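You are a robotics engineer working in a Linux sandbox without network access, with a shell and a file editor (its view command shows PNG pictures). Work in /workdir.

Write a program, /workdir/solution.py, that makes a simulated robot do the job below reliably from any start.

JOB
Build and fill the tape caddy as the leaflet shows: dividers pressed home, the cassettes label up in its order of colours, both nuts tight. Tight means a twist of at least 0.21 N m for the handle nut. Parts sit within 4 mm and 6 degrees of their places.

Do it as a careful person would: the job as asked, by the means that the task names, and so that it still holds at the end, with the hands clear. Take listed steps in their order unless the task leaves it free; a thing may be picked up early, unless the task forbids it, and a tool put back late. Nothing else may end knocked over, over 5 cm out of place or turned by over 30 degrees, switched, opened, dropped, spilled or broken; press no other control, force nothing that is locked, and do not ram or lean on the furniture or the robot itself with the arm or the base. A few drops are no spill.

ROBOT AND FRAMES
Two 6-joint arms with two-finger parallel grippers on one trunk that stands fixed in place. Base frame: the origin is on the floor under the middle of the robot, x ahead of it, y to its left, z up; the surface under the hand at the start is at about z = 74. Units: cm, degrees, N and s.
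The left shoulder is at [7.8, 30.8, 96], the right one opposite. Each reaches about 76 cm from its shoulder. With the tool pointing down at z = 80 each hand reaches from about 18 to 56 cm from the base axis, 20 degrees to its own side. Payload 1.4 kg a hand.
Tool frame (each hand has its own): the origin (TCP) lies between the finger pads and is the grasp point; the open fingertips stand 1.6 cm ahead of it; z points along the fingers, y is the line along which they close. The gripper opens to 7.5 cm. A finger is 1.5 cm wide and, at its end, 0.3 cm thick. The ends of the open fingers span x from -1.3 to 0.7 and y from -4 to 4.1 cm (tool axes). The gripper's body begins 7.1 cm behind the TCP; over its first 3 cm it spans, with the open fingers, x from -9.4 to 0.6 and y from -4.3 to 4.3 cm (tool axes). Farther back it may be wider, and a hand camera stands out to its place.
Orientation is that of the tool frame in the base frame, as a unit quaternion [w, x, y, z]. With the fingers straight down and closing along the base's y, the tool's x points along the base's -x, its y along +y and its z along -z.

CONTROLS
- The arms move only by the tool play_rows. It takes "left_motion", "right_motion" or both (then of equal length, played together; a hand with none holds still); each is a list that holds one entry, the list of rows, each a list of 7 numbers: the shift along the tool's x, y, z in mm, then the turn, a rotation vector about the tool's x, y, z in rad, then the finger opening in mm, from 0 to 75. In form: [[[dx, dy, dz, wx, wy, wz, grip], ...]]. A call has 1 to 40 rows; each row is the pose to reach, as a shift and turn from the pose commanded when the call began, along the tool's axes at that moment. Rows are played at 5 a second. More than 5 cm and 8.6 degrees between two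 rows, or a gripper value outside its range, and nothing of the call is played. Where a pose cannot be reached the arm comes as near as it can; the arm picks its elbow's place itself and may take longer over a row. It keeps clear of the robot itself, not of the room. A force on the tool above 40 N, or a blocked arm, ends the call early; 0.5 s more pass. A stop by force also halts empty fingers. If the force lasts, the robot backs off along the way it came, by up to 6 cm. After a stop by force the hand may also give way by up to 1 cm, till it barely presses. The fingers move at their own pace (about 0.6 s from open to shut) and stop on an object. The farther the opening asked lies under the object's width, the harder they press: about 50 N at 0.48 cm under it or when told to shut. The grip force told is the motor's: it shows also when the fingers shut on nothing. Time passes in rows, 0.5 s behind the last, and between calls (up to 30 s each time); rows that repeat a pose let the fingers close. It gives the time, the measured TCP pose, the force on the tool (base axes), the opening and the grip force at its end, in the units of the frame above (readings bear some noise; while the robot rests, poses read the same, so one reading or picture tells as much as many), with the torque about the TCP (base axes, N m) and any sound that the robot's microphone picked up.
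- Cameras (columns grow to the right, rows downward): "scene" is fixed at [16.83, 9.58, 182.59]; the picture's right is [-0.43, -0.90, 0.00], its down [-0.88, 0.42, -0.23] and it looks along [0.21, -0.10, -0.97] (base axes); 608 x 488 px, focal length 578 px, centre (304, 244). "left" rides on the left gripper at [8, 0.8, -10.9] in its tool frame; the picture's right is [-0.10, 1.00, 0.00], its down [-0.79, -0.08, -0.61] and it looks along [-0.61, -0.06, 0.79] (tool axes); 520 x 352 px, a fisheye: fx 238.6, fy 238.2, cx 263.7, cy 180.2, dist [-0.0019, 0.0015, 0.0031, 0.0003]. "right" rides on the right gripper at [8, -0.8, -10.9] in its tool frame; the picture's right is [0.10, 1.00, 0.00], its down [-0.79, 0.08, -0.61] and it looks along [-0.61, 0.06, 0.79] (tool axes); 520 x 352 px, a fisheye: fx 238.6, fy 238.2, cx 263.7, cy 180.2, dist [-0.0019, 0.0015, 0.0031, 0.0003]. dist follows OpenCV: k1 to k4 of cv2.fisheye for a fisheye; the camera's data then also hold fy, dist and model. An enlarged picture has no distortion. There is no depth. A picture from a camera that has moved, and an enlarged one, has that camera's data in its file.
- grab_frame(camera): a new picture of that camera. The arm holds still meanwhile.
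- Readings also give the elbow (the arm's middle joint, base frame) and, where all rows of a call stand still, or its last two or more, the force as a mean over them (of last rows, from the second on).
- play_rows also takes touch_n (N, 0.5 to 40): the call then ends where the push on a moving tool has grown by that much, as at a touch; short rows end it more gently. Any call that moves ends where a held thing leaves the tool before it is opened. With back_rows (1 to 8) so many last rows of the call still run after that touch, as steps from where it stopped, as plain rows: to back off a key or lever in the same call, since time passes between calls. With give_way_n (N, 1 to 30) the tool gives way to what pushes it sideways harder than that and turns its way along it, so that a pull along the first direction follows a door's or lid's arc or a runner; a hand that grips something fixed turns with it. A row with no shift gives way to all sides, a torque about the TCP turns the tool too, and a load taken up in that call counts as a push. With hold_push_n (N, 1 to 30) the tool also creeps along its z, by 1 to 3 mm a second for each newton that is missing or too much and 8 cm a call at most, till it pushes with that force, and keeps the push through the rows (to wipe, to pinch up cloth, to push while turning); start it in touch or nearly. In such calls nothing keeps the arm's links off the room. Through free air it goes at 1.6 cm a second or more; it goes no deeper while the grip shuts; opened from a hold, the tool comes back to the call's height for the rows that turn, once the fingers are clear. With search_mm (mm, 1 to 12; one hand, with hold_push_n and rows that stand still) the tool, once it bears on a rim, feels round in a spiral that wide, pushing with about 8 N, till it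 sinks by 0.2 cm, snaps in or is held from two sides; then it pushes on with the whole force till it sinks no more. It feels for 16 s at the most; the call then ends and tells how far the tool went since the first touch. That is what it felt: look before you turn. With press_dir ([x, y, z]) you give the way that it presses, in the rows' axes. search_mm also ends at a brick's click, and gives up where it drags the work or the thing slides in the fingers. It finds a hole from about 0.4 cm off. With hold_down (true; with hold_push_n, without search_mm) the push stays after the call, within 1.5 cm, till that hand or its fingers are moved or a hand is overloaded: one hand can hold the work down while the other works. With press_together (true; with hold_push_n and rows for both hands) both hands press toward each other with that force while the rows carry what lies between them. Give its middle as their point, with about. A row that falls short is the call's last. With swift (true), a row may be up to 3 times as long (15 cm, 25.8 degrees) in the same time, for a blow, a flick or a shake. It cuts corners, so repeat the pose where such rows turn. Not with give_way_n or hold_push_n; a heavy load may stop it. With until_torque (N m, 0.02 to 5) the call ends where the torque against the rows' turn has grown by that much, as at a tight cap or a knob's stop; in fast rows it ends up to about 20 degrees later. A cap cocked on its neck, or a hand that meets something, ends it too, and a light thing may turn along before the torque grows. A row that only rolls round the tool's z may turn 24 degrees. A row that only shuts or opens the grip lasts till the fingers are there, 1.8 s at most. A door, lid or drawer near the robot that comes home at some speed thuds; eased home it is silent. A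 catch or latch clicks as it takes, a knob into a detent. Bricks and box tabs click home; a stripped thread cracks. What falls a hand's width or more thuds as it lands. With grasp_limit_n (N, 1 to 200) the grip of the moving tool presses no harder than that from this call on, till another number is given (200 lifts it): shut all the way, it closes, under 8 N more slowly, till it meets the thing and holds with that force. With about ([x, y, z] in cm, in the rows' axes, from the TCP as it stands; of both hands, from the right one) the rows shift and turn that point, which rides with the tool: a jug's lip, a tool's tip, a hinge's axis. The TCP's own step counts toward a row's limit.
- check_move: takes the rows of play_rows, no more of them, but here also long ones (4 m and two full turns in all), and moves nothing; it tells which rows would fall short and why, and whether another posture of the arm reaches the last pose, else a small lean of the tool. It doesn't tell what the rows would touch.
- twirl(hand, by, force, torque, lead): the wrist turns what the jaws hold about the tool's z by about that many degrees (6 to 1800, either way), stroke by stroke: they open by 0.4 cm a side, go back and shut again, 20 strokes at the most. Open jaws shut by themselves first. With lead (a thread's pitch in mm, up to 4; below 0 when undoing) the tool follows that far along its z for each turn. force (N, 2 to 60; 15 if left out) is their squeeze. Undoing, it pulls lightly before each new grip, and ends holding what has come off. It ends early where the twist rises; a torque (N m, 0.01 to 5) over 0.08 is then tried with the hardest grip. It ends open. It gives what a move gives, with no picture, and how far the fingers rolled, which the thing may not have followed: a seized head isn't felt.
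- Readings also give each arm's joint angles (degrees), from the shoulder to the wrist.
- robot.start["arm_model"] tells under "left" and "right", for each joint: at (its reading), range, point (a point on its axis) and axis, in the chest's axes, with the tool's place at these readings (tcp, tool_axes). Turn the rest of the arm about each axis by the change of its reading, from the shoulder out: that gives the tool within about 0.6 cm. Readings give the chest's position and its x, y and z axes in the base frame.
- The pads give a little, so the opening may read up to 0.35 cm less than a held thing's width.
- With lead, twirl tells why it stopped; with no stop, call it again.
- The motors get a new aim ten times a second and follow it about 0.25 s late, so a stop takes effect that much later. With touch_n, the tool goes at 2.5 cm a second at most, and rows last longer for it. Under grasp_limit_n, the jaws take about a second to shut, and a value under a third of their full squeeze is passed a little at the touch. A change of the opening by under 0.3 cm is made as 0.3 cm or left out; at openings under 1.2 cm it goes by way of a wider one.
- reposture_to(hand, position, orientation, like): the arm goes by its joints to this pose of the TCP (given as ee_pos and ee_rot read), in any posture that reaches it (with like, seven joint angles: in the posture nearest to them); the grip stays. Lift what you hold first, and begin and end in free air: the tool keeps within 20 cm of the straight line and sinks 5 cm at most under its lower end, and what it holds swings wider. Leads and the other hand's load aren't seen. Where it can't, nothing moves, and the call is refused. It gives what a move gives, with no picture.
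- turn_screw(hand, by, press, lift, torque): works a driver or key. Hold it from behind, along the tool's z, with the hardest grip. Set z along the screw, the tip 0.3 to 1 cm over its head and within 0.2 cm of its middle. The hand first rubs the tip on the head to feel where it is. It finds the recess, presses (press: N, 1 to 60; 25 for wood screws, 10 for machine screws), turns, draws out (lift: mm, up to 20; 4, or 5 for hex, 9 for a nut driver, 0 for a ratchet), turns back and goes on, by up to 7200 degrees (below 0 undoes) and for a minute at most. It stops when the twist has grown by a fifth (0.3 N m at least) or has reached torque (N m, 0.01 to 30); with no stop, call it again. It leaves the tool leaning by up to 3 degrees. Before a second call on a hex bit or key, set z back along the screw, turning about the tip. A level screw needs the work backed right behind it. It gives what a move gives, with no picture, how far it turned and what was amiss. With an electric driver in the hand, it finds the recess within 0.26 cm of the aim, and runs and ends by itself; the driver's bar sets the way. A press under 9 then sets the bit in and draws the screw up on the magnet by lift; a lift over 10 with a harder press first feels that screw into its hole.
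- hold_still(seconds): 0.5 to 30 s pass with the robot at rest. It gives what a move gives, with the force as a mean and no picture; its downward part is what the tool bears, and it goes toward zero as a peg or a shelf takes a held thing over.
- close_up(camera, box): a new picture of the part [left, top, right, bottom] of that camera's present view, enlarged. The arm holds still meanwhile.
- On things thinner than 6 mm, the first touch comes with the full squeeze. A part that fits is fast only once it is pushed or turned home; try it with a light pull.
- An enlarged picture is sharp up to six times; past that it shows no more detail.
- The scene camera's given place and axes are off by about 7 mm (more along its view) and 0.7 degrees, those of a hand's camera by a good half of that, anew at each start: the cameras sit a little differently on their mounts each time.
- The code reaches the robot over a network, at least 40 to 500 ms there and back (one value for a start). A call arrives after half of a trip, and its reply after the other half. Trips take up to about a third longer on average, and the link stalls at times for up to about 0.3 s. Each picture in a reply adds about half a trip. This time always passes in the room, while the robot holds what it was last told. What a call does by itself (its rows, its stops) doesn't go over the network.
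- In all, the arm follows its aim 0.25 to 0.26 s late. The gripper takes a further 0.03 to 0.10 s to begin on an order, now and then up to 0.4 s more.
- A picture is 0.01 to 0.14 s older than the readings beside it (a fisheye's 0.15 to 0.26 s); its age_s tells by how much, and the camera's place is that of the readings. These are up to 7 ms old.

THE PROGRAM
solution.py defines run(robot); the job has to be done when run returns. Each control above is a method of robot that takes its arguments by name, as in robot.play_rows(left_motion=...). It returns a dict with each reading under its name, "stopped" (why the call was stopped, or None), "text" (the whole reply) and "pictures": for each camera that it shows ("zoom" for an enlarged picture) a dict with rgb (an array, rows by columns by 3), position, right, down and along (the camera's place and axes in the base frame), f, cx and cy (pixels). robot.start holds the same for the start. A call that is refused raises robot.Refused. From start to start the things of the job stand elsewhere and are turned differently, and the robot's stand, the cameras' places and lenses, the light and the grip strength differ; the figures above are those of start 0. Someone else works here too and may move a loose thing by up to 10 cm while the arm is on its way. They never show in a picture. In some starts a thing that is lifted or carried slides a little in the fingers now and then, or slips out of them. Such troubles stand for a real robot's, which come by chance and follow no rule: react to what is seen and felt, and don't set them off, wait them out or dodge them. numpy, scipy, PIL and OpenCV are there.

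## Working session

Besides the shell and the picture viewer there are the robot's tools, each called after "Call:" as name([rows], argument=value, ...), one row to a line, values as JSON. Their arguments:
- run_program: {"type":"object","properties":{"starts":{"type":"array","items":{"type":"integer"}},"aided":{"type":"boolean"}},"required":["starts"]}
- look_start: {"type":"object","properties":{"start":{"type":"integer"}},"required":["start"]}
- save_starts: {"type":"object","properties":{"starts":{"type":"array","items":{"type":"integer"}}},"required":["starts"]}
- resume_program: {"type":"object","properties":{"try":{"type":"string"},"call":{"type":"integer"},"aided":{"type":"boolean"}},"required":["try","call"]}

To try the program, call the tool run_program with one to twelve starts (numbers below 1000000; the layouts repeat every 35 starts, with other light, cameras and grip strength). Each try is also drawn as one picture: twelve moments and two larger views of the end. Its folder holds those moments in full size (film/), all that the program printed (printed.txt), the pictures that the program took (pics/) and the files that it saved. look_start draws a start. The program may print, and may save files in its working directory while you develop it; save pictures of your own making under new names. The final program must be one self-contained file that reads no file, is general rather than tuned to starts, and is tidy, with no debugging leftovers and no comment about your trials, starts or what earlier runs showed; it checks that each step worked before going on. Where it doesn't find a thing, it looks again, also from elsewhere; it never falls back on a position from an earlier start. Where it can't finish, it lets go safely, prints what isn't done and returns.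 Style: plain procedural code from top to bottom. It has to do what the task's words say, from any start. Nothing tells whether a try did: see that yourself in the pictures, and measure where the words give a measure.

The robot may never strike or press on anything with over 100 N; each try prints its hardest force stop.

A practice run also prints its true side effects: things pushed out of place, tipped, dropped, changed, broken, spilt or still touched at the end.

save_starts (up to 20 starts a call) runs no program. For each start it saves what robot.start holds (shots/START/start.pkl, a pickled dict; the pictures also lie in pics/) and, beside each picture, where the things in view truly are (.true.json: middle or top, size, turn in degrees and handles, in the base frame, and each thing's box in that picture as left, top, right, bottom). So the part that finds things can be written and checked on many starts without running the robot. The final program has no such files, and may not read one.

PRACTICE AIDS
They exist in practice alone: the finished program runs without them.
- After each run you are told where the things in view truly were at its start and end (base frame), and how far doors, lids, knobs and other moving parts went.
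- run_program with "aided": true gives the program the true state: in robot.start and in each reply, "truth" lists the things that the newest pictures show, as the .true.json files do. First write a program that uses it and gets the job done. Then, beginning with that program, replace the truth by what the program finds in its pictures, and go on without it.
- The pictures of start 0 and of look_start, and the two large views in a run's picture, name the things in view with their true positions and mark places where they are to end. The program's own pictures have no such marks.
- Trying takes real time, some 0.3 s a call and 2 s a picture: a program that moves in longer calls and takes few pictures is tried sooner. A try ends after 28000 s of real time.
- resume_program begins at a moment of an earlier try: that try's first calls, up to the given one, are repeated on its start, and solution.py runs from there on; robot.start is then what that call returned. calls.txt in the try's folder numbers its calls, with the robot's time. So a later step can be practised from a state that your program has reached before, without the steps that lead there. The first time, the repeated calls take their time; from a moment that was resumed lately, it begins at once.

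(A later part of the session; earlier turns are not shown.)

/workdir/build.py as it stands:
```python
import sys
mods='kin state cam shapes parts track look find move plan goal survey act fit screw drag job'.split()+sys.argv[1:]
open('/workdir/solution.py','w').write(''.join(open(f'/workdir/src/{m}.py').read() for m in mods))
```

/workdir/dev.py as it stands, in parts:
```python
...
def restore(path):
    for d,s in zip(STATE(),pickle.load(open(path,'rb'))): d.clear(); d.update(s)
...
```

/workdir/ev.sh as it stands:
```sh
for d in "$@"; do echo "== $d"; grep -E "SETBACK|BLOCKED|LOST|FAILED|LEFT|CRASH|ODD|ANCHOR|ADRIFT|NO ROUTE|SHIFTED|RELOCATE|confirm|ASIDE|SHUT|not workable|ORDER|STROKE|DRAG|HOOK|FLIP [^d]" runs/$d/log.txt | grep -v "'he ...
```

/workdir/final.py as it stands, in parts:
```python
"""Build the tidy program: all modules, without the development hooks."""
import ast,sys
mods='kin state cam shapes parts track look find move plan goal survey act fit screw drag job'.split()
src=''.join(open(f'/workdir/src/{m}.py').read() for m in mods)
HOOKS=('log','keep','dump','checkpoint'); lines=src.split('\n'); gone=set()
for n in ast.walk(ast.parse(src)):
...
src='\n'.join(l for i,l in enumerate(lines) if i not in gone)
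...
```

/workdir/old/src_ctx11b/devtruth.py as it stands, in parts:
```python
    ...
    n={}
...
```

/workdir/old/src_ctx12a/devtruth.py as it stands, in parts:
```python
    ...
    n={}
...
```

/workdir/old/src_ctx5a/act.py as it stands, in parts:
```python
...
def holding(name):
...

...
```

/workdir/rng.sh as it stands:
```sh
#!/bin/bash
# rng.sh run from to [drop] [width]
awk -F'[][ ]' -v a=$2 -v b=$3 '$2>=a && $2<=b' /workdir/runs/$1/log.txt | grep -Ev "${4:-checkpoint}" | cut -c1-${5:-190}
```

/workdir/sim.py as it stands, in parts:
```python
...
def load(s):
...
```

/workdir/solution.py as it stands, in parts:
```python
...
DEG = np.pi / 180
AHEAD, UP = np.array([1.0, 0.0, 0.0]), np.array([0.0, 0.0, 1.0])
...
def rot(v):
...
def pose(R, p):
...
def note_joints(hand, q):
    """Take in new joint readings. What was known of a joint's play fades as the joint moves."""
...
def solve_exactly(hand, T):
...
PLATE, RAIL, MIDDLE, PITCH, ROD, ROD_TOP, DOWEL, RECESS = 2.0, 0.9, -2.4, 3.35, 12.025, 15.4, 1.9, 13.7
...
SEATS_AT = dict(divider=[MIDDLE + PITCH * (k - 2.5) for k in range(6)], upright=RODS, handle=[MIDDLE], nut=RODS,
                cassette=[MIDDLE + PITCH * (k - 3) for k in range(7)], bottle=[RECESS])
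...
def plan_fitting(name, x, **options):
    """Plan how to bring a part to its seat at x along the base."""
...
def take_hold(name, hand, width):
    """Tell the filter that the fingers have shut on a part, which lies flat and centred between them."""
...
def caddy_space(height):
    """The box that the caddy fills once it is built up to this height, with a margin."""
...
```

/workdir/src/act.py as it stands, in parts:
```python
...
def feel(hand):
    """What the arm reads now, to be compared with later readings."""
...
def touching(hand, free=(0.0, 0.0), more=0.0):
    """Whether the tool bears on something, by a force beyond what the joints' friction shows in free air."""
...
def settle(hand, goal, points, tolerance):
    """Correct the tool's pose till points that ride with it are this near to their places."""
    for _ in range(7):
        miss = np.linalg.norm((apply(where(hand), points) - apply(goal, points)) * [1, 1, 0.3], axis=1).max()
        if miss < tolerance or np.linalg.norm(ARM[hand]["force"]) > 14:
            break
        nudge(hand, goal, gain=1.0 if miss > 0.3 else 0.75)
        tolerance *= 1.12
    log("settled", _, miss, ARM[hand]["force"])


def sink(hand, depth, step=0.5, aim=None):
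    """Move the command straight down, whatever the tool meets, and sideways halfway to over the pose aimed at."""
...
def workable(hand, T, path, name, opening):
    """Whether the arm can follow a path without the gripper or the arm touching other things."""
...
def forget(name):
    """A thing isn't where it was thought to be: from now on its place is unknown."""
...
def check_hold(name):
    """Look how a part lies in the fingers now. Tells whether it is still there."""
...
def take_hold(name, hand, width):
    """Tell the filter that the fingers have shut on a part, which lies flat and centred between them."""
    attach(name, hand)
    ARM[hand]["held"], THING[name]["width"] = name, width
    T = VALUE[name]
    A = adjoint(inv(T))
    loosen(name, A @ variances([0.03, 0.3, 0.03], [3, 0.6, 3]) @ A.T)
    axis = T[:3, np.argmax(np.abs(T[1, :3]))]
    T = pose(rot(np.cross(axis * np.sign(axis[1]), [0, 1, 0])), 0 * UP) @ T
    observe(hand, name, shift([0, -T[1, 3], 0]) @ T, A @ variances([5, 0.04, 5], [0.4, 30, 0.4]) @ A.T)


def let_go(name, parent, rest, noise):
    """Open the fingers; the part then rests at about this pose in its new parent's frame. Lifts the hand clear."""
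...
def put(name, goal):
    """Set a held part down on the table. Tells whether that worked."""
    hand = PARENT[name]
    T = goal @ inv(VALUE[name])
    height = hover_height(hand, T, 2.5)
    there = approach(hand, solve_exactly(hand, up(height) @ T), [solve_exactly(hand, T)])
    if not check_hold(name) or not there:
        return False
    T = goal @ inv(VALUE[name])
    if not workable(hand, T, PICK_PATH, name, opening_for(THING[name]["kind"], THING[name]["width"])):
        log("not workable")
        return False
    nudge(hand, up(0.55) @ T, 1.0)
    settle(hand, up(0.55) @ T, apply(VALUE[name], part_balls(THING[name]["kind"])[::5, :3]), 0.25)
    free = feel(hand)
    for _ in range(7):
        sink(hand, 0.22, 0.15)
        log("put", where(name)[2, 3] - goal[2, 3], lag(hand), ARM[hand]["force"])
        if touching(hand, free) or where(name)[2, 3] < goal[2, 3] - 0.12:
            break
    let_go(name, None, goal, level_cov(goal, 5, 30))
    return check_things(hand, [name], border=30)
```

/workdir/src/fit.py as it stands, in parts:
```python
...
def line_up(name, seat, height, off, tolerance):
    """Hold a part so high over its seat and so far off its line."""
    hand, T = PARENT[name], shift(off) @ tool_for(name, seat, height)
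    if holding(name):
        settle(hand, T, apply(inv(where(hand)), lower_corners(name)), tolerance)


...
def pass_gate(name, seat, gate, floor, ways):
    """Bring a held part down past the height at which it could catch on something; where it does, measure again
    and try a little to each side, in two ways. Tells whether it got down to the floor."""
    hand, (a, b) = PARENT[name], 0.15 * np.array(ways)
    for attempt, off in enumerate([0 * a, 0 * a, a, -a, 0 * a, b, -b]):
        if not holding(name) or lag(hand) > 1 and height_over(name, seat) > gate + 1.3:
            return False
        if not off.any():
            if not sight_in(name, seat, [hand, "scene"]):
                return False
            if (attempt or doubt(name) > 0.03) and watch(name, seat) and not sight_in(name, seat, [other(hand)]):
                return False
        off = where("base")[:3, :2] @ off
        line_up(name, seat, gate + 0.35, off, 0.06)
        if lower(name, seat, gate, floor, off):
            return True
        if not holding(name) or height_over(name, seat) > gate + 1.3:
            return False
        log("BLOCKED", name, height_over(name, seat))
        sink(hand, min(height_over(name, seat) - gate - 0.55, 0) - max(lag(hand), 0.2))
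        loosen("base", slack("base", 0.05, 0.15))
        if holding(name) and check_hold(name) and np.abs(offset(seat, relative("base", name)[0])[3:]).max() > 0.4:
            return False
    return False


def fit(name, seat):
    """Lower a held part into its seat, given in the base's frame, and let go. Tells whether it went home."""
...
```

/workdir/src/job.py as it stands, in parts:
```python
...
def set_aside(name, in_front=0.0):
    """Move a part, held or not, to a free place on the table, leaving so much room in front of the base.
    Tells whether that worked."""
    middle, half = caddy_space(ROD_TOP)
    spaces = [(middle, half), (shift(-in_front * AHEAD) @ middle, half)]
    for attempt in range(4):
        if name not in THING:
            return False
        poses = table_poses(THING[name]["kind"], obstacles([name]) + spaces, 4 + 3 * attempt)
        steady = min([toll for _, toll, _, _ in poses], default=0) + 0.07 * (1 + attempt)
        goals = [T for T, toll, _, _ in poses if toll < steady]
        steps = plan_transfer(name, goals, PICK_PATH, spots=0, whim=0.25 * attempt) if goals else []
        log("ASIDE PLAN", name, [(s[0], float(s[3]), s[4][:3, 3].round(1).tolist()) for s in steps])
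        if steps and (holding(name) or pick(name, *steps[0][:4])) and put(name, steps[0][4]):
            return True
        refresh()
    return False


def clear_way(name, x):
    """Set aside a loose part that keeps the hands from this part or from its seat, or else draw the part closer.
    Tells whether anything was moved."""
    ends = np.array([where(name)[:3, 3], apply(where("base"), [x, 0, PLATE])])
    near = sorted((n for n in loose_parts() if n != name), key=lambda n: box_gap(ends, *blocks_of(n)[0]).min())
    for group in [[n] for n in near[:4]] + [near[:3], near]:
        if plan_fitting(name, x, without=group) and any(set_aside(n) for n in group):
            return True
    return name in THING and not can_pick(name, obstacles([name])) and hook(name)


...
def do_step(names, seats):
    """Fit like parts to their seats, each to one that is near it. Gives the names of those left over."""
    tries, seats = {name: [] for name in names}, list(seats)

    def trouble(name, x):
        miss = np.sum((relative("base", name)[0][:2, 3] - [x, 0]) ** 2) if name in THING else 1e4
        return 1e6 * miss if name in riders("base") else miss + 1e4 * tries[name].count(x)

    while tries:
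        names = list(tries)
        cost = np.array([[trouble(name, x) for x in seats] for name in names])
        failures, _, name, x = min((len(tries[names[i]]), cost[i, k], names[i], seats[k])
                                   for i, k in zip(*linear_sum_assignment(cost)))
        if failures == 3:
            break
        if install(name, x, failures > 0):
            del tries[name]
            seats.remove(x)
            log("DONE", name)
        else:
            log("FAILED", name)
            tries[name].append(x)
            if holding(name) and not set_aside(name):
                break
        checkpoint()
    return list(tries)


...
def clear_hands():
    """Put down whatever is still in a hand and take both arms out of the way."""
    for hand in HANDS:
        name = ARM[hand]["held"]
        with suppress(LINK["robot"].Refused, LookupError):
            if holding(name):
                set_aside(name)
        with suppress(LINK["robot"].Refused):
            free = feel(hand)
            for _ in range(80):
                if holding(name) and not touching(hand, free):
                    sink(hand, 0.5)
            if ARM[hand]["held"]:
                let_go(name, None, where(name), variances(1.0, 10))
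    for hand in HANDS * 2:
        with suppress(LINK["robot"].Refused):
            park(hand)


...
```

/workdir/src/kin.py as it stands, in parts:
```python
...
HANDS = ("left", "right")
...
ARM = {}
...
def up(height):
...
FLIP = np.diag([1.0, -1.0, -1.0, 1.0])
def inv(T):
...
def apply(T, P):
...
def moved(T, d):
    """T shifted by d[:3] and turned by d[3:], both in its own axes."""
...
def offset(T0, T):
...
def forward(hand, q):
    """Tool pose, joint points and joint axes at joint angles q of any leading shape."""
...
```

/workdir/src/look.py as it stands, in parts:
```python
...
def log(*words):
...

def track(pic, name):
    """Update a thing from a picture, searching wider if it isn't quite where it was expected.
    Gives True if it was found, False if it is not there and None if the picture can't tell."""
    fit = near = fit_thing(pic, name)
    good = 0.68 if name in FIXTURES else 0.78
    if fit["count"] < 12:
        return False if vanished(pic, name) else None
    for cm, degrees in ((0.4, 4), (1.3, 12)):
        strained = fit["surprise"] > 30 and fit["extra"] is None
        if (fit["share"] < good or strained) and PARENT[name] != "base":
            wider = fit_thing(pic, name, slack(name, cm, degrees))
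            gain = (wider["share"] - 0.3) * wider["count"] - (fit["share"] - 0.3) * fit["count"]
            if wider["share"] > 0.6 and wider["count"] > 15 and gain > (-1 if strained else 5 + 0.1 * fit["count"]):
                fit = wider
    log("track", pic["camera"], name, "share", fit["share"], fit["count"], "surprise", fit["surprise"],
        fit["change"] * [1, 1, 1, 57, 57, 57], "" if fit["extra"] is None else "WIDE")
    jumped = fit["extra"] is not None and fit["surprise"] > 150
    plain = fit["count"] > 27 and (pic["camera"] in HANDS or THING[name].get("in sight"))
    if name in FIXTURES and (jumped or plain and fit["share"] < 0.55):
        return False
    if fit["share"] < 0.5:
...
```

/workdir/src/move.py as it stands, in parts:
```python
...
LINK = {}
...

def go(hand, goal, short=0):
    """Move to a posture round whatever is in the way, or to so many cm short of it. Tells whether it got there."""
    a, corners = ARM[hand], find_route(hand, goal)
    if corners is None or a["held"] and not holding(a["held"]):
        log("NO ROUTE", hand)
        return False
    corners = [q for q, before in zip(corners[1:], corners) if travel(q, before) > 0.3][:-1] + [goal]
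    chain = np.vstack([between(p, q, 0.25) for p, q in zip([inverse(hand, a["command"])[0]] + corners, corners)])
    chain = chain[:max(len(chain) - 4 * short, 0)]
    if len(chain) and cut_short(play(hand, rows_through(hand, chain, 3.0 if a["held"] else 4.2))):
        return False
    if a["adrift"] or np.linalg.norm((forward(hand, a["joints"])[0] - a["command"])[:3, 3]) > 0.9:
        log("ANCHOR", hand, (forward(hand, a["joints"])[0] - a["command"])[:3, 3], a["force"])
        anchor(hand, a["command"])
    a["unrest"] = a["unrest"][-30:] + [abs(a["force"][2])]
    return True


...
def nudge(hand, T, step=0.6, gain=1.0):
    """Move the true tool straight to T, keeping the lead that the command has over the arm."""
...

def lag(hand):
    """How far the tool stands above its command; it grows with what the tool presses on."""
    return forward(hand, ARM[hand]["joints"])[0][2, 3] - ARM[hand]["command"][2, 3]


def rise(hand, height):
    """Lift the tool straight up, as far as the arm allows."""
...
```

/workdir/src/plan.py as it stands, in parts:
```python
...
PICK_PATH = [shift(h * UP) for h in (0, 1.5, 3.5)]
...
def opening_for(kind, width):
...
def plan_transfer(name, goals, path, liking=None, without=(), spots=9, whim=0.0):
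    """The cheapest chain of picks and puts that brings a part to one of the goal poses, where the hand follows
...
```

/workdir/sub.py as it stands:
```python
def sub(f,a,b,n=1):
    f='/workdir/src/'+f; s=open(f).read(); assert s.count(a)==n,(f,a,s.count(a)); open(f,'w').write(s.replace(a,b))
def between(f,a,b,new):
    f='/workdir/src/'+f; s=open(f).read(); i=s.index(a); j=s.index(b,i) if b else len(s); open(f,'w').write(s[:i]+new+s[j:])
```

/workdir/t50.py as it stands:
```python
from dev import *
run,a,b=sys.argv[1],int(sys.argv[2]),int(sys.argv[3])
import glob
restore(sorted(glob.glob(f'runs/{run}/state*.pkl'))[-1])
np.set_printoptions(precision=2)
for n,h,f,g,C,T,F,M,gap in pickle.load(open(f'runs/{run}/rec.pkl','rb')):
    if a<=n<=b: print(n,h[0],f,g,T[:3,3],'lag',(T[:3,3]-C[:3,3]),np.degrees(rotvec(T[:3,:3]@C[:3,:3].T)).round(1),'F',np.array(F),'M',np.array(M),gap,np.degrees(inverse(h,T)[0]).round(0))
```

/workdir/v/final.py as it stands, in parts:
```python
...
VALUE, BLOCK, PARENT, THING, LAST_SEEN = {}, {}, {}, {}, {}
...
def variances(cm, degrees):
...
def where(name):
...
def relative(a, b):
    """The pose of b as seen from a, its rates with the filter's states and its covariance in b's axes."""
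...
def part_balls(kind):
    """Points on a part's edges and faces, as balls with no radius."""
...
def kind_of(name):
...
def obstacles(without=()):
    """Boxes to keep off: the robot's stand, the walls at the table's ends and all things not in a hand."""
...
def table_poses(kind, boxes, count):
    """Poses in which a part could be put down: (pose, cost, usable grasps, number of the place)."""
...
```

```bash
cd /workdir && cp -r src old/src_ctx13a && cat > e1.py <<'E'
from sub import *
sub('look.py','''def track(pic, name):''','''def credible(pic, name, fit):
    """Whether a match from a wider search is to be believed. That a held part has left both its last pose and the
    one in which it was gripped takes a clear view from a hand."""
    if PARENT[name] not in HANDS:
        return fit["share"] > 0.6 and fit["count"] > 15
    T, gripped = moved(VALUE[name], fit["change"]), THING[name]["gripped"]
    leap = min(np.abs(offset(known, T) / np.repeat([0.7, 0.08], 3)).max()
               for known in (VALUE[name], gripped, gripped @ FLIP))
    clear = (fit["share"] - 0.7) * fit["count"] > 8
    return pic["camera"] in HANDS and (clear or leap < 1 and fit["share"] > 0.6 and fit["count"] > 15)


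def track(pic, name):''')
sub('look.py','''            if wider["share"] > 0.6 and wider["count"] > 15 and gain > (-1 if strained else 5 + 0.1 * fit["count"]):''',
'''            if credible(pic, name, wider) and gain > (-1 if strained else 5 + 0.1 * fit["count"]):''')
sub('act.py','''A @ variances([5, 0.04, 5], [0.4, 30, 0.4]) @ A.T)
''','''A @ variances([5, 0.04, 5], [0.4, 30, 0.4]) @ A.T)
    THING[name]["gripped"] = VALUE[name]
''')
sub('act.py','''        if miss < tolerance or np.linalg.norm(ARM[hand]["force"]) > 14:''','''        if miss < tolerance or np.linalg.norm(ARM[hand]["force"]) > 14 or np.linalg.norm(trail(hand)) > 1.4:''')
sub('move.py','''def lag(hand):
    """How far the tool stands above its command; it grows with what the tool presses on."""
    return forward(hand, ARM[hand]["joints"])[0][2, 3] - ARM[hand]["command"][2, 3]
''','''def lag(hand):
    """How far the tool stands above its command; it grows with what the tool presses on."""
    return trail(hand)[2]
''')
sub('move.py','''def go(hand, goal, short=0):''','''def trail(hand):
    """Where the tool stands as against its command."""
    return (forward(hand, ARM[hand]["joints"])[0] - ARM[hand]["command"])[:3, 3]


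def go(hand, goal, short=0):''')
sub('move.py','''np.linalg.norm((forward(hand, a["joints"])[0] - a["command"])[:3, 3]) > 0.9:
        log("ANCHOR", hand, (forward(hand, a["joints"])[0] - a["command"])[:3, 3], a["force"])''','''np.linalg.norm(trail(hand)) > 0.9:
        log("ANCHOR", hand, trail(hand), a["force"])''')
E
python e1.py; grep -n "attach(" src/*.py | grep -v exp; grep -n "trail" src/*.py | grep -v exp; grep -n "FLIP =" src/*.py; cat src/drag.py | head -150
```

```text
src/act.py:199:    attach(name, hand)
src/act.py:214:    attach(name, parent)
src/fit.py:121:        attach(name, None)
src/state.py:140:def attach(name, parent):
src/survey.py:66:                attach(name, "rack")
src/act.py:52:        if miss < tolerance or np.linalg.norm(ARM[hand]["force"]) > 14 or np.linalg.norm(trail(hand)) > 1.4:
src/move.py:241:def trail(hand):
src/move.py:257:    if a["adrift"] or np.linalg.norm(trail(hand)) > 0.9:
src/move.py:258:        log("ANCHOR", hand, trail(hand), a["force"])
src/move.py:309:    return trail(hand)[2]
src/plan.py:151:        at, trail, best = np.where(np.equal(group, 0), 0.0, np.inf), [], (np.inf, [])
src/plan.py:155:            trail.append((at, picked, placed))
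src/plan.py:159:                for step in range(len(trail) - 1, -1, -1):
src/plan.py:160:                    g = np.argmin(trail[step][1] + M[k])
src/plan.py:161:                    source = np.argmin(trail[step][0] + M[:, g])
src/plan.py:163:                    k = np.argmin(np.where(np.equal(group, group[source]), trail[step - 1][2], np.inf))
src/kin.py:64:FLIP = np.diag([1.0, -1.0, -1.0, 1.0])


# ---------------------------------------------------------------- drawing closer what is out of reach

def stays_clear(name, motion, boxes):
    """Whether a thing keeps off the boxes when it is drawn over the table."""
    points = apply(where(name), part_balls(kind_of(name))[:, :3])
    before, after = (min(box_gap(P, *block).min() for block in boxes) for P in (points, apply(motion, points)))
    return after > min(1.5, before - 0.1)


def best_pull(name, T, cost, opening, motion):
    """The hand and the one of the tool poses that draw a thing best, or None."""
    best, onward = (np.inf, None), [motion, up(3.0) @ motion]
    for hand in HANDS:
        total = cost + reach_cost(hand, T, PICK_PATH + onward)
        for path, without in ((PICK_PATH, []), (onward, [name, *riders(name)])):
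            ok = np.isfinite(total)
            total[ok] += crowd_cost(hand, T[ok], np.full(ok.sum(), opening), path, obstacles(without))
        if total.min() < best[0]:
            best = (total.min(), (hand, T[total.argmin()]))
    return best[1]


def strain(base):
    """By how many degrees the joints lack room to set the handle and the nuts on a base at this pose."""
    lack = []
    for kind, x in (("handle", MIDDLE), ("nut", RODS[0]), ("nut", RODS[1])):
        (G, width, _), seat = grasps(kind), base @ shift([x, 0, SEAT[kind]])
        goals = seat @ spin(np.arange(0, 360, 20 if kind in ROUND else 360) * DEG)
        T = np.array(fitting_path(kind, seat))[:, None, None] @ goals[:, None] @ G[(width > 2) & (G[:, 2, 2] < -0.7)]
        lack.append(12 - max(solve(hand, T)[1].min(0).max() for hand in HANDS))
    return np.maximum(lack, 0).sum()


def base_motion(x, across, along):
    """How the base moves when its rod at x is drawn so far toward the robot and so far along the base."""
    T, pivot = where("base"), -(SIZE["base"][0] ** 2 + SIZE["base"][1] ** 2) / 12 / x
    return shift(along * T[:3, 0]) @ about(apply(T, [pivot, 0, 0]), -np.sign(T[0, 1]) * across / (x - pivot))


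def drag_base(x, across, along):
    """Grip the base by its rod at x, or by the upright on that, and draw it. Tells whether it did."""
    post, (G, width, cost), opening = where("base") @ shift([x, 0, SEAT["upright"]]), grasps("upright"), 4.2
    bare = all(np.linalg.norm((where(name) - post)[:3, 3]) > 1 for name in riders("base"))
    on_rod = (width < 3) & (np.abs(G[:, 1, 3] + G[:, 1, 2]) < 0.1)
    motions = [base_motion(x, share * across, share * along) for share in np.linspace(0.07, 1, 14)]
    plan = best_pull("base", post @ G[on_rod], (cost + 0.1 * G[:, 2, 3])[on_rod], opening, motions[-1])
    log("DRAG", x, across, along, plan)
    if not plan or not grip("base", plan[0], inv(where("base")) @ plan[1], 0.75 if bare else 2.0, opening):
        return False
    hand, poses = plan[0], np.array(motions) @ where(plan[0])
    follow(hand, poses)
    relax(hand)
    VALUE["base"] = shift((apply(where(hand), UP) - apply(poses[-1], UP)) * [1, 1, 0]) @ motions[-1] @ VALUE["base"]
    set_grip(hand, opening)
    rise(hand, hover_height(hand, where(hand), 3.0))
    relocate("base")
    return True


def plan_hook(name, pull, out):
    """The hand and the tool pose with which the shut fingertips draw a flat part so far, or None."""
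    T, half = where(name), np.array(SIZE[kind_of(name)]) / 2
    choices = np.meshgrid(np.unique(np.array([-1, 1]) * max(half.max() - 2, 0)), np.arange(1.2, 7.5, 0.2),
                          np.arange(10, 66, 5) * DEG, np.arange(0, 360, 22.5) * DEG)
    along, behind, lean, roll = np.reshape(choices, (4, -1))
    R = Rotation.from_rotvec(np.outer(lean, np.cross(out, UP))).as_matrix() @ (spin(roll) @ FLIP)[:, :3, :3]
    tips = T[:3, 3] + 0.8 * out + np.outer(along, T[:3, half.argmax()]) - np.outer(behind, unit(pull))
    cost = 0.25 * behind + 0.3 * lean - 0.3 * np.abs(R[:, :, 1] @ unit(pull))
    return best_pull(name, pose(R, tips * [1, 1, 0] + (TABLE + 0.6) * UP) @ up(-1.6), cost, 0.0, shift(pull))


def hook(name):
    """Set the shut fingertips down behind a flat part's end and draw that a few cm closer. Tells whether it did."""
    T, pulls = where(name), []
    out = unit((T[:3, 3] - ARM[nearer_hand(T[:3, 3])]["foot"]) * [1, 1, 0])
    way = unit(0.9 * (name == "handle") * T[:3, 0] * (T[:3, 0] @ out) - out)
    for angle in (0, 30, -30, 55, -55, 75, -75) if not PARENT[name] and T[2, 3] < TABLE + 2 else ():
        heading = apply(spin(angle * DEG), way)
        pulls += [(length + 0.6) * heading for length in (4.5, 3.5, 2.5, 1.5)
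                  if stays_clear(name, shift(length * heading), obstacles([name]))][:1]
    for pull in sorted(pulls, key=lambda pull: -pull @ way):
        plan = plan_hook(name, pull, out)
        log("HOOK", name, pull, plan and (plan[0], plan[1][:3].round(2).tolist()))
        if plan is None:
            continue
        if not close_in(name, plan[0], inv(T) @ plan[1], 0.0):
            break
        follow(plan[0], [shift(share * pull) @ where(plan[0]) for share in (*np.linspace(0.07, 1, 14), 1, 0.9)])
        rise(plan[0], 3.5)
        forget(name)
        return True
    return False
```

```bash
cd /workdir && cat > t96.py <<'E'
import pickle,glob,numpy as np
out=[]
for f in sorted(glob.glob('runs/039_*/rec.pkl')):
    R=pickle.load(open(f,'rb'))
    for r in R:
        if r[3]=='settle': out.append((np.linalg.norm((r[5]-r[4])[:3,3]),f[5:16],r[0]))
out.sort(reverse=True)
print(len(out),[(round(a,2),b,c) for a,b,c in out[:12]])
E
python t96.py
```

```text
1784 [(np.float64(7.76), '039_start74', 906), (np.float64(6.49), '039_start72', 712), (np.float64(4.28), '039_start74', 905), (np.float64(3.99), '039_start73', 594), (np.float64(3.92), '039_start72', 711), (np.float64(3.57), '039_start73', 605), (np.float64(2.82), '039_start73', 593), (np.float64(2.53), '039_start73', 604), (np.float64(0.74), '039_start75', 1360), (np.float64(0.69), '039_start82', 1181), (np.float64(0.68), '039_start75', 1364), (np.float64(0.67), '039_start78', 630)]
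```

```bash
cd /workdir && ./rng.sh 039_start72 696 724 'track scene (rack|bottle|nut|handle|divider)' 170 | head -60; python t50.py 039_start72 706 716;  ./rng.sh 039_start73 582 612 'track scene (rack|bottle|nut|handle|divider)' 170 | head -60
```

```text
[699 1214s 148] track right upright 2 share 1 62 surprise 0.479 [ 0.02  0.02 -0.06  0.02 -0.04 -0.03] 
[700 1214s 148] track scene base share 0.886 228 surprise 0.0625 [ 0.    0.    0.   -0.02 -0.   -0.02] 
[700 1214s 148] track scene upright 1 share 1 22 surprise 0.232 [ 0.   -0.02 -0.01  0.    0.01  0.01] 
[700 1214s 149] COST inf
[700 1214s 149] PLAN divider 2 0 []
[700 1214s 149] COST inf
[700 1214s 149] COST inf
[700 1214s 149] COST inf
[700 1214s 150] COST inf
[700 1214s 150] COST inf
[700 1214s 150] COST inf
[700 1214s 150] HOOK divider 2 [-5.03 -0.84  0.  ] ('right', [[-0.06, 0.65, 0.76, 76.65], [0.99, -0.06, 0.13, -18.42], [0.13, 0.76, -0.64, 75.63]])
[703 1227s 150] track scene base share 0.873 228 surprise 0.0295 [ 0.   -0.   -0.   -0.02 -0.    0.  ] 
[703 1227s 150] track scene upright 1 share 0.886 35 surprise 0.0894 [ 0.02  0.01 -0.03  0.01  0.01  0.01] 
[703 1227s 150] track scene upright 2 share 0.886 35 surprise 0.999 [-0.02  0.02  0.06 -0.03 -0.01  0.01] 
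[704 1227s 151] track right divider 2 share 1 18 surprise 23.4 [-0.29 -0.44  0.36 -0.02 -0.22 -0.65] 
[706 1230s 151] track right divider 2 share 1 93 surprise 141 [ 0.03 -0.62  0.22 -0.22  0.03 -0.09] WIDE
[707 1232s 151] settled 1 0.154 [-3.2 -1.3  1.6]
[710 1235s 151] track right divider 2 share 0.795 78 surprise 474 [-0.07 -0.83  0.17 -4.55 -0.09 -0.15] WIDE
[712 1240s 151] settled 2 4.38 [-3.9 -4.  19.3]
[714 1249s 151] LOST divider 2
[715 1249s 151] track scene base share 0.891 230 surprise 0.0901 [ 0.   -0.   -0.01  0.01 -0.02  0.  ] 
[715 1249s 151] track scene upright 1 share 0.765 17 surprise 0.252 [ 0.01  0.02 -0.03  0.01  0.01  0.02] 
[715 1249s 151] track scene upright 2 share 0.914 35 surprise 0.129 [-0.01  0.    0.   -0.03 -0.01  0.01] 
[717 1252s 152] guesses divider [(12.9, 0.56, [65.6, -18.8, 74.7], 0.03), (11.3, 0.55, [65.5, -18.8, 74.9], 6.0), (11.3, 0.55, [65.5, -18.8, 74.9], 6.0), (11.3, 0.55, [65
[717 1252s 152] guesses divider [(12.9, 0.56, [65.6, -18.8, 74.7], 0.03), (6.9, 0.62, [65.0, -18.5, 75.9], 0.03), (6.9, 0.62, [65.0, -18.6, 75.9], 0.03), (6.1, 0.61, [65.
[718 1252s 153] guesses divider [(19.8, 0.85, [65.2, -19.0, 74.7], 0.03), (17.5, 0.85, [65.3, -18.9, 75.0], 6.0), (17.5, 0.85, [65.3, -18.9, 75.0], 6.0), (17.4, 0.84, [65
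[718 1252s 153] marks divider 2 [1.   0.92 0.9  0.87 0.85]
[720 1258s 153] track right divider 2 share 0.931 72 surprise 2.1 [-0.09 -0.05 -0.06 -0.35  0.03 -0.19] 
[720 1258s 153] confirm divider 2 True
[722 1262s 153] track right divider 2 share 1 32 surprise 2.62 [-0.03 -0.16  0.1   0.02  0.07 -0.26] 
[722 1262s 153] track right upright 2 share 0.707 41 surprise 9.9 [ 0.08 -0.18 -0.06  0.11 -0.09  0.31] 
[722 1262s 153] holes upright 2 1 0.51 [] False False 1.4
[723 1262s 154] track right divider 2 share 0.673 101 surprise 0.79 [-0.01 -0.   -0.    0.03  0.06 -0.14] 
[723 1262s 154] holes divider 2 1 0.662 [0.98 1.02] False True None
[723 1262s 154] COST 6.9
[723 1262s 154] PLAN divider 2 0 [('right', 3.8, [39.0, -21.0, 77.0]), ('right', 1.4, [53.7, 6.5, 77.9])]
707 r nudge settle [ 77.93 -18.19  79.85] lag [0.1  0.05 0.4 ] [-0.1 -0.6  0.3] F [-3.2 -1.3  1.6] M [ 0.03 -0.01 -0.02] 0.0 [ 5. 86. 28. 11. 84. 99.]
708 r nudge close_in [ 77.84 -18.28  78.4 ] lag [0.  0.  0.2] [-0.2 -0.3  0.2] F [-0.3  0.3  0.2] M [ 0.01 -0.03  0.03] 0.0 [ 5. 89. 25. 12. 84. 99.]
709 r nudge close_in [ 78.18 -18.18  77.84] lag [0.25 0.08 0.43] [ 0.  -1.2  0.1] F [2.7 0.5 1.1] M [-0.05  0.06  0.01] 0.0 [ 5. 92. 22. 11. 84. 99.]
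711 r nudge settle [ 75.59 -17.72  77.06] lag [2.37 0.28 3.11] [ 2.1 -7.3 -0.9] F [ 1.3 -0.8  7.5] M [-0.05  0.03  0.01] 0.0 [ 4. 91. 19. 25. 80. 97.]
712 r nudge settle [ 74.58 -17.54  76.29] lag [3.76 0.69 5.24] [  4.3 -10.9  -0.4] F [-3.9 -4.  19.3] M [-0.14  0.07 -0.09] 0.0 [ 4. 92. 18. 28. 79. 96.]
713 r follow hook [ 70.49 -18.47  76.26] lag [4.39 0.51 5.03] [  3.4 -12.4  -1.2] F [ 0.3 -1.2 15.2] M [-0.16  0.11 -0.04] 0.0 [ 4. 70. 63.  3. 80. 96.]
714 r rise hook [ 70.48 -18.52  79.67] lag [-0.02 -0.03 -0.11] [ 0.1 -0.2 -0.2] F [ 3.  -0.2 -1. ] M [-0.01 -0.02  0.  ] 0.0 [ 4. 66. 64.  6. 80. 96.]
716 r go reach [ 67.92 -20.98  90.55] lag [ 0.02 -0.01 -0.3 ] [-0.3 -0.2  0.2] F [-1.  -0.1 -1.1] M [-0.04 -0.04  0.01] 0.0 [  0.  55.  55.  35.  75. 102.]
[582 915s 64] settled 2 0.0806 [ 0.2  0.2 -1. ]
[583 917s 64] gripped upright 2 1.94 2
[585 919s 65] track right upright 2 share 0.824 74 surprise 335 [-0.02 -1.19 -0.13 -4.5   0.15  0.27] WIDE
[587 926s 65] track scene base share 0.882 110 surprise 0.259 [ 0.    0.01 -0.01 -0.02  0.   -0.05] 
[587 926s 65] track scene upright 1 share 0.886 35 surprise 0.0994 [-0.01 -0.   -0.02 -0.    0.02 -0.03] 
[588 929s 65] ANCHOR right [0.35 0.32 1.3 ] [-2.1 -2.7  3.6]
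[590 930s 65] track right upright 2 share 0.915 71 surprise 1.12 [ 0.   -0.14  0.07  1.1  -0.    0.13] 
[592 930s 65] track right base share 0.583 12 surprise 5.74 [ 0.38 -0.02  0.01 -0.11 -0.43 -0.11] 
[592 930s 65] track right upright 2 share 0.929 28 surprise 0.168 [-0.   -0.02  0.02  0.54 -0.02 -0.03] 
[592 930s 65] sighted right doubt 0.113 [-0.55  0.09 16.57  3.85  2.02 -0.56]
[594 934s 65] settled 2 0.831 [-3.5 -2.2 14.5]
[597 940s 65] track right upright 2 share 0.917 36 surprise 0.676 [ 0.   -0.04  0.04  0.23 -0.04  0.04] 
[597 940s 65] SETBACK fit
[597 940s 66] COST 0.965
[597 940s 66] PLAN upright 2 0 [('right', 2.0, [49.9, 12.4, 81.3])]
[598 940s 66] track scene base share 0.882 119 surprise 0.0937 [ 0.    0.   -0.01 -0.02 -0.01 -0.02] 
[598 940s 66] track scene upright 1 share 0.886 35 surprise 0.0577 [-0.01  0.   -0.02 -0.01  0.02 -0.04] 
[599 943s 66] ANCHOR right [0.23 0.06 1.39] [-3.   1.   9.2]
[601 944s 66] track right upright 2 share 0.919 37 surprise 0.806 [ 0.   -0.04 -0.02  0.04 -0.05  0.03] 
[603 944s 66] track right base share 0.583 12 surprise 1.86 [-0.18  0.06  0.03  0.1   0.26 -0.  ] 
[603 944s 66] track right upright 2 share 0.885 26 surprise 0.266 [ 0.   -0.    0.01 -0.01 -0.07  0.02] 
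[603 944s 66] sighted right doubt 0.107 [-0.05  0.21 16.32  2.1   0.46 -0.7 ]
[605 948s 66] settled 2 0.748 [-5.9 -3.2 13.9]
[608 954s 66] track right upright 2 share 0.976 41 surprise 4.22e+03 [ 0.02 -0.3  -3.03 -4.56 -0.7   0.5 ] WIDE
[608 954s 66] SETBACK fit
[608 954s 67] COST inf
[608 954s 67] ASIDE PLAN upright 2 []
[608 954s 67] COST 0.547
[608 954s 67] ASIDE PLAN upright 2 [('right', 2.0, [34.5, -25.5, 76.8])]
[610 962s 67] track scene base share 0.945 145 surprise 0.216 [-0.01 -0.01  0.   -0.01 -0.01  0.02] 
[610 962s 67] track scene upright 1 share 0.886 35 surprise 0.0442 [-0.01  0.   -0.02  0.    0.02 -0.02] 
[612 964s 68] track right upright 2 share 1 51 surprise 0.701 [-0.   -0.07 -0.03 -0.11  0.1  -0.03] 
```

```bash
cd /workdir && sed -i '151,163s/trail/stages/g' src/plan.py && cat > e2.py <<'E'
from sub import *
sub('act.py','''    T = goal @ inv(VALUE[name])
    if not workable(hand, T, PICK_PATH, name, opening_for(THING[name]["kind"], THING[name]["width"])):
        log("not workable")
        return False
    nudge(hand, up(0.55) @ T, 1.0)
    settle(hand, up(0.55) @ T, apply(VALUE[name], part_balls(THING[name]["kind"])[::5, :3]), 0.25)
    free = feel(hand)
    for _ in range(7):
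''','''    T, opening = goal @ inv(VALUE[name]), opening_for(kind_of(name), THING[name]["width"])
    lift = next((h for h in (0, 0.3, 0.6, 0.9) if workable(hand, up(h) @ T, PICK_PATH, name, opening)), None)
    if lift is None:
        log("not workable")
        return False
    nudge(hand, up(lift + 0.55) @ T, 1.0)
    settle(hand, up(lift + 0.55) @ T, apply(VALUE[name], part_balls(kind_of(name))[::5, :3]), 0.25)
    free = feel(hand)
    for _ in range(7 + int(lift / 0.22)):
''')
sub('job.py','''        steps = plan_transfer(name, goals, PICK_PATH, spots=0, whim=0.25 * attempt) if goals else []
''','''        path = list(up(0.3 * attempt * holding(name)) @ PICK_PATH)
        steps = plan_transfer(name, goals, path, spots=0, whim=0.25 * attempt) if goals else []
''')
sub('fit.py','''        off = where("base")[:3, :2] @ off
''','''        if np.abs(offset(seat, relative("base", name)[0]) / [1.5, 1.5, np.inf, 0.2, 0.2, 0.4]).max() > 1:
            log("ASKEW")
            return False
        off = where("base")[:3, :2] @ off
''')
sub('fit.py','''        if holding(name) and check_hold(name) and np.abs(offset(seat, relative("base", name)[0])[3:]).max() > 0.4:
            return False
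''','''        if holding(name):
            check_hold(name)
''')
sub('job.py','''def clear_way(name, x):''','''def empty_hand(hand):
    """Set aside what a hand holds, or failing that lower it till it touches and let go of it there."""
    name = ARM[hand]["held"]
    for height in (0, 5):
        if holding(name):
            rise(hand, height)
            set_aside(name)
    free = feel(hand)
    for _ in range(80):
        if holding(name) and not touching(hand, free):
            sink(hand, 0.5)
    if holding(name):
        let_go(name, None, where(name), variances(1.0, 10))
        forget(name)
    elif ARM[hand]["held"]:
        forget(name)


def clear_way(name, x):''')
sub('job.py','''            if holding(name) and not set_aside(name):
                break
''','''            for hand in HANDS:
                empty_hand(hand)
''')
between('job.py','''    for hand in HANDS:
        name = ARM[hand]["held"]
        with suppress''','''    for hand in HANDS * 2:''','''    for hand in HANDS:
        with suppress(LINK["robot"].Refused, LookupError):
            empty_hand(hand)
''')
E
python e2.py; cat sub.py; sed -n '/^def clear_hands/,/^def run/p' src/job.py; cat src/devjob.py; cat src/screw.py
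```

```text
def sub(f,a,b,n=1):
    f='/workdir/src/'+f; s=open(f).read(); assert s.count(a)==n,(f,a,s.count(a)); open(f,'w').write(s.replace(a,b))
def between(f,a,b,new):
    f='/workdir/src/'+f; s=open(f).read(); i=s.index(a); j=s.index(b,i) if b else len(s); open(f,'w').write(s[:i]+new+s[j:])
def clear_hands():
    """Put down whatever is still in a hand and take both arms out of the way."""
    for hand in HANDS:
        with suppress(LINK["robot"].Refused, LookupError):
            empty_hand(hand)
    for hand in HANDS * 2:
        with suppress(LINK["robot"].Refused):
            park(hand)


def run(robot):

def rest_of_job():
    undone = DIVIDERS + UPRIGHTS + list(COLOURS) + ["handle"] + NUTS + ["bottle"]
    for names,seats,height in steps_for(ROOM['order']):
        done=[n for n in names if PARENT.get(n)=='base' and n in THING and not (n in NUTS and VALUE[n][2,3]>14.95)]
        seats=[x for x in seats if not any(abs(VALUE[n][0,3]-x)<1 for n in done)]
        todo=[n for n in names if n not in done]
        if todo and PARENT.get('handle')!='base': draw_base()
        if todo: make_room([name for name in undone if name not in names], height)
        if EARLY: break
        left=do_step(todo,seats)
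        undone = [name for name in undone if name in left or name not in names]
        if left: log('LEFT',left); print('LEFT',left); break
    clear_hands()
    checkpoint('end')
def run(robot):
    dev_begin(robot)
    try:
        if RESUME: restore(RESUME); take_in(robot.start) if 'left_ee_pos' in robot.start else 0
        else:
            start_filter(robot.start); ROOM['order']=survey()
            log('ORDER',ROOM['order'],'missing',[n for n in LOOSE if n not in THING]); checkpoint()
        if ROOM['order']: rest_of_job()
    except Exception: log('CRASH',traceback.format_exc()); print('CRASH'); checkpoint('crash')
RESUME=None
EARLY=False


# ---------------------------------------------------------------- screwing a nut down

NUT_HOME, LEAD, STRIDE, TIGHT = PLATE + 12.85, 0.125, 10 * DEG, 0.36


def best_stroke(name, whim):
    """The hand, the grasp and the angles from and to which a nut on its rod is turned farthest in one go."""
    G, _, cost = grasps("nut")
    some = np.flatnonzero(G[:, 2, 2] < -0.3)
    G, cost, turns = G[some], cost[some] + whim * RANDOM.random(len(some)), np.arange(0, -72, -1) * STRIDE
    home = where("base") @ shift([VALUE[name][0, 3], 0, NUT_HOME])
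    T, boxes, best = (home @ spin(turns[:36]) @ G[:, None]).reshape(-1, 4, 4), obstacles([name]), (0, None)
    for hand in HANDS:
        crowd = np.where(np.minimum(solve(hand, T)[1], solve(hand, up(1.5) @ T)[1]) > 4, 0, np.inf)
        crowd[crowd == 0] = crowd_cost(hand, T[crowd == 0], np.full(np.sum(crowd == 0), 4.0), [np.eye(4)], boxes)
        for most, worth in ((0.38, 1.0), (0.6, 0.6)):
            free, run = np.tile(crowd.reshape(-1, 36) < most, 2), np.zeros((len(G), 72))
            for k in range(1, 72):
                run[:, k] = (run[:, k - 1] + 1) * (free[:, k] & free[:, k - 1])
            score = worth * np.minimum(run, 20) / (cost + 0.5 * (1 + G[:, 2, 2]))[:, None]
            g, k = np.unravel_index(np.argmax(score), score.shape)
            if score[g, k] > best[0]:
                best = (score[g, k], (hand, G[g], turns[k] + min(run[g, k], 24) * STRIDE, turns[k]))
    return best[1]


def swing(hand, centre, angle):
    """Turn the tool about the plumb line through a point. While the fingers are shut, it sinks with the thread."""
    slope = LEAD / (2 * np.pi) * (ARM[hand]["grip"] == 0)
    angles = np.linspace(0, angle, int(abs(angle) / (7 * DEG)) + 2)
    return follow(hand, [up(slope * a) @ about(centre, a) @ where(hand) for a in angles[1:]])


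def wrench(hand, centre, span):
    """Turn a nut on in small steps with the hardest grip, unless it proves free.
    Gives the highest twist felt, in N m, and the angle turned."""
    set_grip(hand, 0, grasp_limit_n=200)
    peak, turned = 0.0, 0.0
    while peak < TIGHT and turned < min(span, (9 if peak < 0.12 else 70) * DEG):
        reply = swing(hand, centre, -2.5 * DEG)
        twist = reply[hand + "_wrist_torque"][2] + np.cross(where(hand)[:3, 3] - centre, ARM[hand]["force"])[2] / 100
        peak, turned = max(peak, twist), turned + 2.5 * DEG
        log("twist", twist, ARM[hand]["force"], reply.get("heard"))
    return peak, turned


def tighten(name, whim):
    """Run a nut that sits on its rod down, stroke by stroke, and pull it tight. Tells whether it is."""
    stroke = best_stroke(name, whim)
    if stroke is None:
        return False
    hand, G, first, last = stroke
    tips, tight, pulls = np.array([(0, s * 2.3, 1.5) for s in (-1, 1)]), False, 0

    def tool(angle):
        return where("base") @ shift(VALUE[name][:3, 3]) @ spin(angle) @ G

    ARM[hand]["grip"], planned, top = 46.0, tool(first), VALUE[name][2, 3]
    hover = up(hover_height(hand, planned, 1.5)) @ planned
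    log("STROKE", hand, (first - last) / DEG, G[2, 2], G[:3, 3])
    sweep = [solve_exactly(hand, tool(angle)) for angle in np.linspace(first, last, 5)]
    if not approach(hand, solve_exactly(hand, hover), sweep):
        return False
    settle(hand, hover, tips, 0.25)
    for turns in np.arange(0, 12, (first - last) / (2 * np.pi)):
        loosen(name, variances([0.01, 0.01, 0.08], 0.1))
        loosen("base", slack("base", 0.03, 0.1))
        if look(hand, ["base"], corners_of(name), 200)["base"] is False and not in_place("base"):
            break
        gone, height = look(hand, [name], border=20)[name] is False, VALUE[name][2, 3]
        log("NUT", turns, VALUE[name][:3, 3], where("base")[:3, 3])
        idle = height > max(top - LEAD * (turns - 3) / 2, NUT_HOME + 0.3)
        if gone or idle or np.linalg.norm((tool(first) - planned)[:2, 3]) > 1:
            break
        settle(hand, tool(first), tips, 0.13)
        centre, peak, turned = where(name)[:3, 3], 0, 0
        if height < NUT_HOME + 0.22:
            peak, turned = wrench(hand, centre, first - last)
            pulls += peak > 0.28
            tight = peak > TIGHT or pulls > 2
        if peak < 0.2:
            set_grip(hand, 0, grasp_limit_n=18)
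            if height > SEAT["nut"] - 0.2:
                sink(hand, 0.15)
            swing(hand, centre, last - first + turned)
        set_grip(hand, 4.6)
        if tight:
            break
        sink(hand, -0.5)
        swing(hand, centre, first - last if peak < 0.2 else turned)
        take_in(LINK["robot"].hold_still(seconds=0.5))
    rise(hand, hover_height(hand, where(hand), 2.5))
    if not tight and VALUE[name][2, 3] > SEAT["nut"] - 0.4 and not ROOM["moved"]:
        inspect(name, VALUE[name], hand)
    return tight
```

```bash
cd /workdir && cat > e3.py <<'E'
from sub import *
between('job.py','def empty_hand(hand):','def clear_way(name, x):','''def lay_down(hand):
    """Lower what a hand holds till it touches, and let go of it there."""
    name, free = ARM[hand]["held"], feel(hand)
    for _ in range(80):
        if holding(name) and not touching(hand, free):
            sink(hand, 0.5)
    if name:
        let_go(name, None, where(name), variances(1.0, 10))


''')
sub('job.py','''            for hand in HANDS:
                empty_hand(hand)
''','''            if holding(name) and not set_aside(name) and holding(name):
                lay_down(PARENT[name])
''')
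sub('job.py','''            empty_hand(hand)
''','''            if holding(ARM[hand]["held"]):
                set_aside(ARM[hand]["held"])
        with suppress(LINK["robot"].Refused):
            lay_down(hand)
''')
sub('job.py','''        poses = table_poses(THING[name]["kind"], obstacles([name]) + spaces, 4 + 3 * attempt)
''','''        if attempt == 2 and holding(name):
            rise(PARENT[name], 5)
        poses = table_poses(THING[name]["kind"], obstacles([name]) + spaces, 4 + 3 * attempt)
''')
E
python e3.py; cat src/exp17.py; cat > src/exp18.py <<'E'

RESUME='/workdir/runs/039_start81/state0206.pkl'
_ds=do_step
def do_step(names,seats):
    return _ds(names[:5],seats) or ['stop']
E
python build.py devrun devjob exp18; python final.py v/final.py && python lint.py v/final.py; for s in 70 71 72 73 75 76 77 78 80 82; do ./ev.sh 039_start$s | grep -Ev "HOOK|SHUT|STROKE|ORDER ok|DRAG|confirm|ASIDE PLAN" | cut -c1-90 | head -24; done
```

```text
RESUME='/workdir/runs/036_start41/state0337.pkl'
_rest=rest_of_job
def rest_of_job():
    ROOM['order']=ROOM['order']
    log('FOUND',search(['divider 4']))
    done=[n for n in DIVIDERS if PARENT.get(n)=='base']
    do_step([n for n in DIVIDERS if n not in done][:0]+['divider 4','divider 3'],[x for x in SEATS_AT['divider'] if not any(abs(VALUE[n][0,3]-x)<1 for n in done)])
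unused globals: []
long lines [] lines 2930
== 039_start70
[338 457s 44] BLOCKED divider 6 1.13
[429 568s 51] BLOCKED divider 4 1.15
[1451 1878s 116] BLOCKED nut 1 0.58
[1473 1898s 117] BLOCKED nut 1 0.653
[1485 1910s 118] BLOCKED nut 1 0.556
[1495 1921s 118] BLOCKED nut 1 0.607
[1723 2273s 126] BLOCKED bottle 1.2
== 039_start71
[57 110s 13] LOST nut 1
[68 134s 16] not workable
[83 165s 28] RELOCATE base scene [0.86 0.86 0.86 0.86 0.86 0.86 0.86 0.85 0.85 0.85 0.85 0
[159 305s 50] RELOCATE base scene [0.92 0.92 0.92 0.92 0.92 0.92 0.92 0.92 0.92 0.92 0.92 
[174 340s 52] LOST nut 1
[698 1240s 104] SETBACK fit
[1005 1696s 125] BLOCKED blue 3.97
== 039_start72
[63 120s 20] RELOCATE base scene [0.9 0.9 0.9 0.9 0.9 0.9 0.9 0.9 0.9 0.9 0.9 0.9]
[138 258s 44] RELOCATE base scene [0.97 0.97 0.97 0.97 0.97 0.97 0.97 0.97 0.97 0.97 0.97 
[181 343s 63] RELOCATE base scene [0.9  0.89 0.89 0.89 0.89 0.89 0.89 0.89 0.89 0.89 0.89 
[224 428s 79] RELOCATE base scene [0.91 0.91 0.91 0.91 0.91 0.91 0.91 0.91 0.91 0.91 0.91 
[240 461s 91] RELOCATE base scene [0.86 0.86 0.86 0.86 0.86 0.86 0.86 0.86 0.86 0.86 0.86 
[256 496s 103] RELOCATE base scene [0.82 0.82 0.82 0.82 0.82 0.81 0.81 0.81 0.81 0.81 0.81
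[488 864s 124] FAILED divider 2
[521 921s 129] LOST divider 4
[521 921s 129] SETBACK pick
[714 1249s 151] LOST divider 2
[1066 1790s 186] BLOCKED blue 3.83
== 039_start73
[413 660s 47] play_rows ODD {'stopped': 'stopped in row 5 (right hand): the held thing lef
[416 663s 47] LOST divider 2
[416 663s 47] SETBACK fit
[468 744s 55] SETBACK pick
[588 929s 65] ANCHOR right [0.35 0.32 1.3 ] [-2.1 -2.7  3.6]
[597 940s 65] SETBACK fit
[599 943s 66] ANCHOR right [0.23 0.06 1.39] [-3.   1.   9.2]
[608 954s 66] SETBACK fit
[1050 1566s 99] BLOCKED orange 0.913
[1147 1710s 108] play_rows ODD {'stopped': 'stopped in row 7 (left hand): the held thing l
[1149 1712s 108] LOST handle
[1149 1712s 108] SETBACK pick
== 039_start75
[52 81s 13] LOST divider 4
[52 81s 13] SETBACK pick
[830 1079s 73] BLOCKED red 3.88
[922 1180s 80] BLOCKED blue 0.423
[993 1262s 84] BLOCKED yellow 3.85
[1009 1274s 86] BLOCKED yellow 3.86
[1016 1280s 86] BLOCKED yellow 3.92
[1134 1426s 96] BLOCKED orange 3.94
[1357 1700s 113] ANCHOR left [ 0.72 -0.51 -0.18] [ 0.41  0.22 -0.44]
[1802 2420s 128] play_rows ODD {'stopped': 'stopped in row 13 (right hand): the held thing
[1804 2422s 128] NO ROUTE right
[1804 2422s 128] LOST bottle
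[1804 2422s 128] SETBACK fit
== 039_start76
[836 1197s 69] BLOCKED purple 3.84
[916 1296s 76] BLOCKED orange 0.839
== 039_start77
[700 961s 58] BLOCKED red 3.83
== 039_start78
[561 788s 51] BLOCKED upright 1 13.4
[885 1179s 70] BLOCKED yellow 0.273
== 039_start80
[90 164s 21] not workable
[95 179s 25] not workable
[378 597s 47] BLOCKED divider 5 1.14
[929 1393s 90] BLOCKED yellow 0.69
[1054 1561s 101] BLOCKED orange 3.89
== 039_start82
```

```bash
cd /workdir && export OMP_NUM_THREADS=1 OPENBLAS_NUM_THREADS=1 && python build.py devrun devjob && python -c "
import ast;ast.parse(open('solution.py').read())" && cat > t97.py <<'E'
exec(open('/workdir/dev.py').read())
restore('/workdir/runs/039_start81/state0206.pkl')
name='divider 4'
steps=plan_fitting(name,SEATS_AT['divider'][0]) or plan_fitting(name,SEATS_AT['divider'][-1])
h,start,G,w,goal=steps[0]
note_joints(h,solve_exactly(h,up(3)@goal@G)); ARM[h]['gap']=3.72;ARM[h]['grip']=0
VALUE[name]=up(3)@goal
take_hold(name,h,w)
for a in (0,5,-5,10,-10):
    VALUE[name]=THING[name]['gripped']@pose(rot([0,0,a*DEG]),0*UP)
    middle, half = caddy_space(ROD_TOP)
    out=[]
    for attempt in range(4):
        poses = table_poses(THING[name]["kind"], obstacles([name]) + [(middle,half)], 4 + 3 * attempt)
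        steady = min([toll for _, toll, _, _ in poses], default=0) + 0.07 * (1 + attempt)
        goals = [T for T, toll, _, _ in poses if toll < steady]
        path = list(up(0.3 * attempt * holding(name)) @ PICK_PATH)
        out.append(len(plan_transfer(name, goals, path, spots=0, whim=0.25 * attempt)))
    print(a,out)
E
python t97.py | grep -v COST
```

```text
0 [1, 1, 1, 1]
5 [0, 1, 1, 1]
-5 [1, 1, 1, 1]
10 [0, 1, 1, 1]
-10 [1, 1, 1, 1]
```

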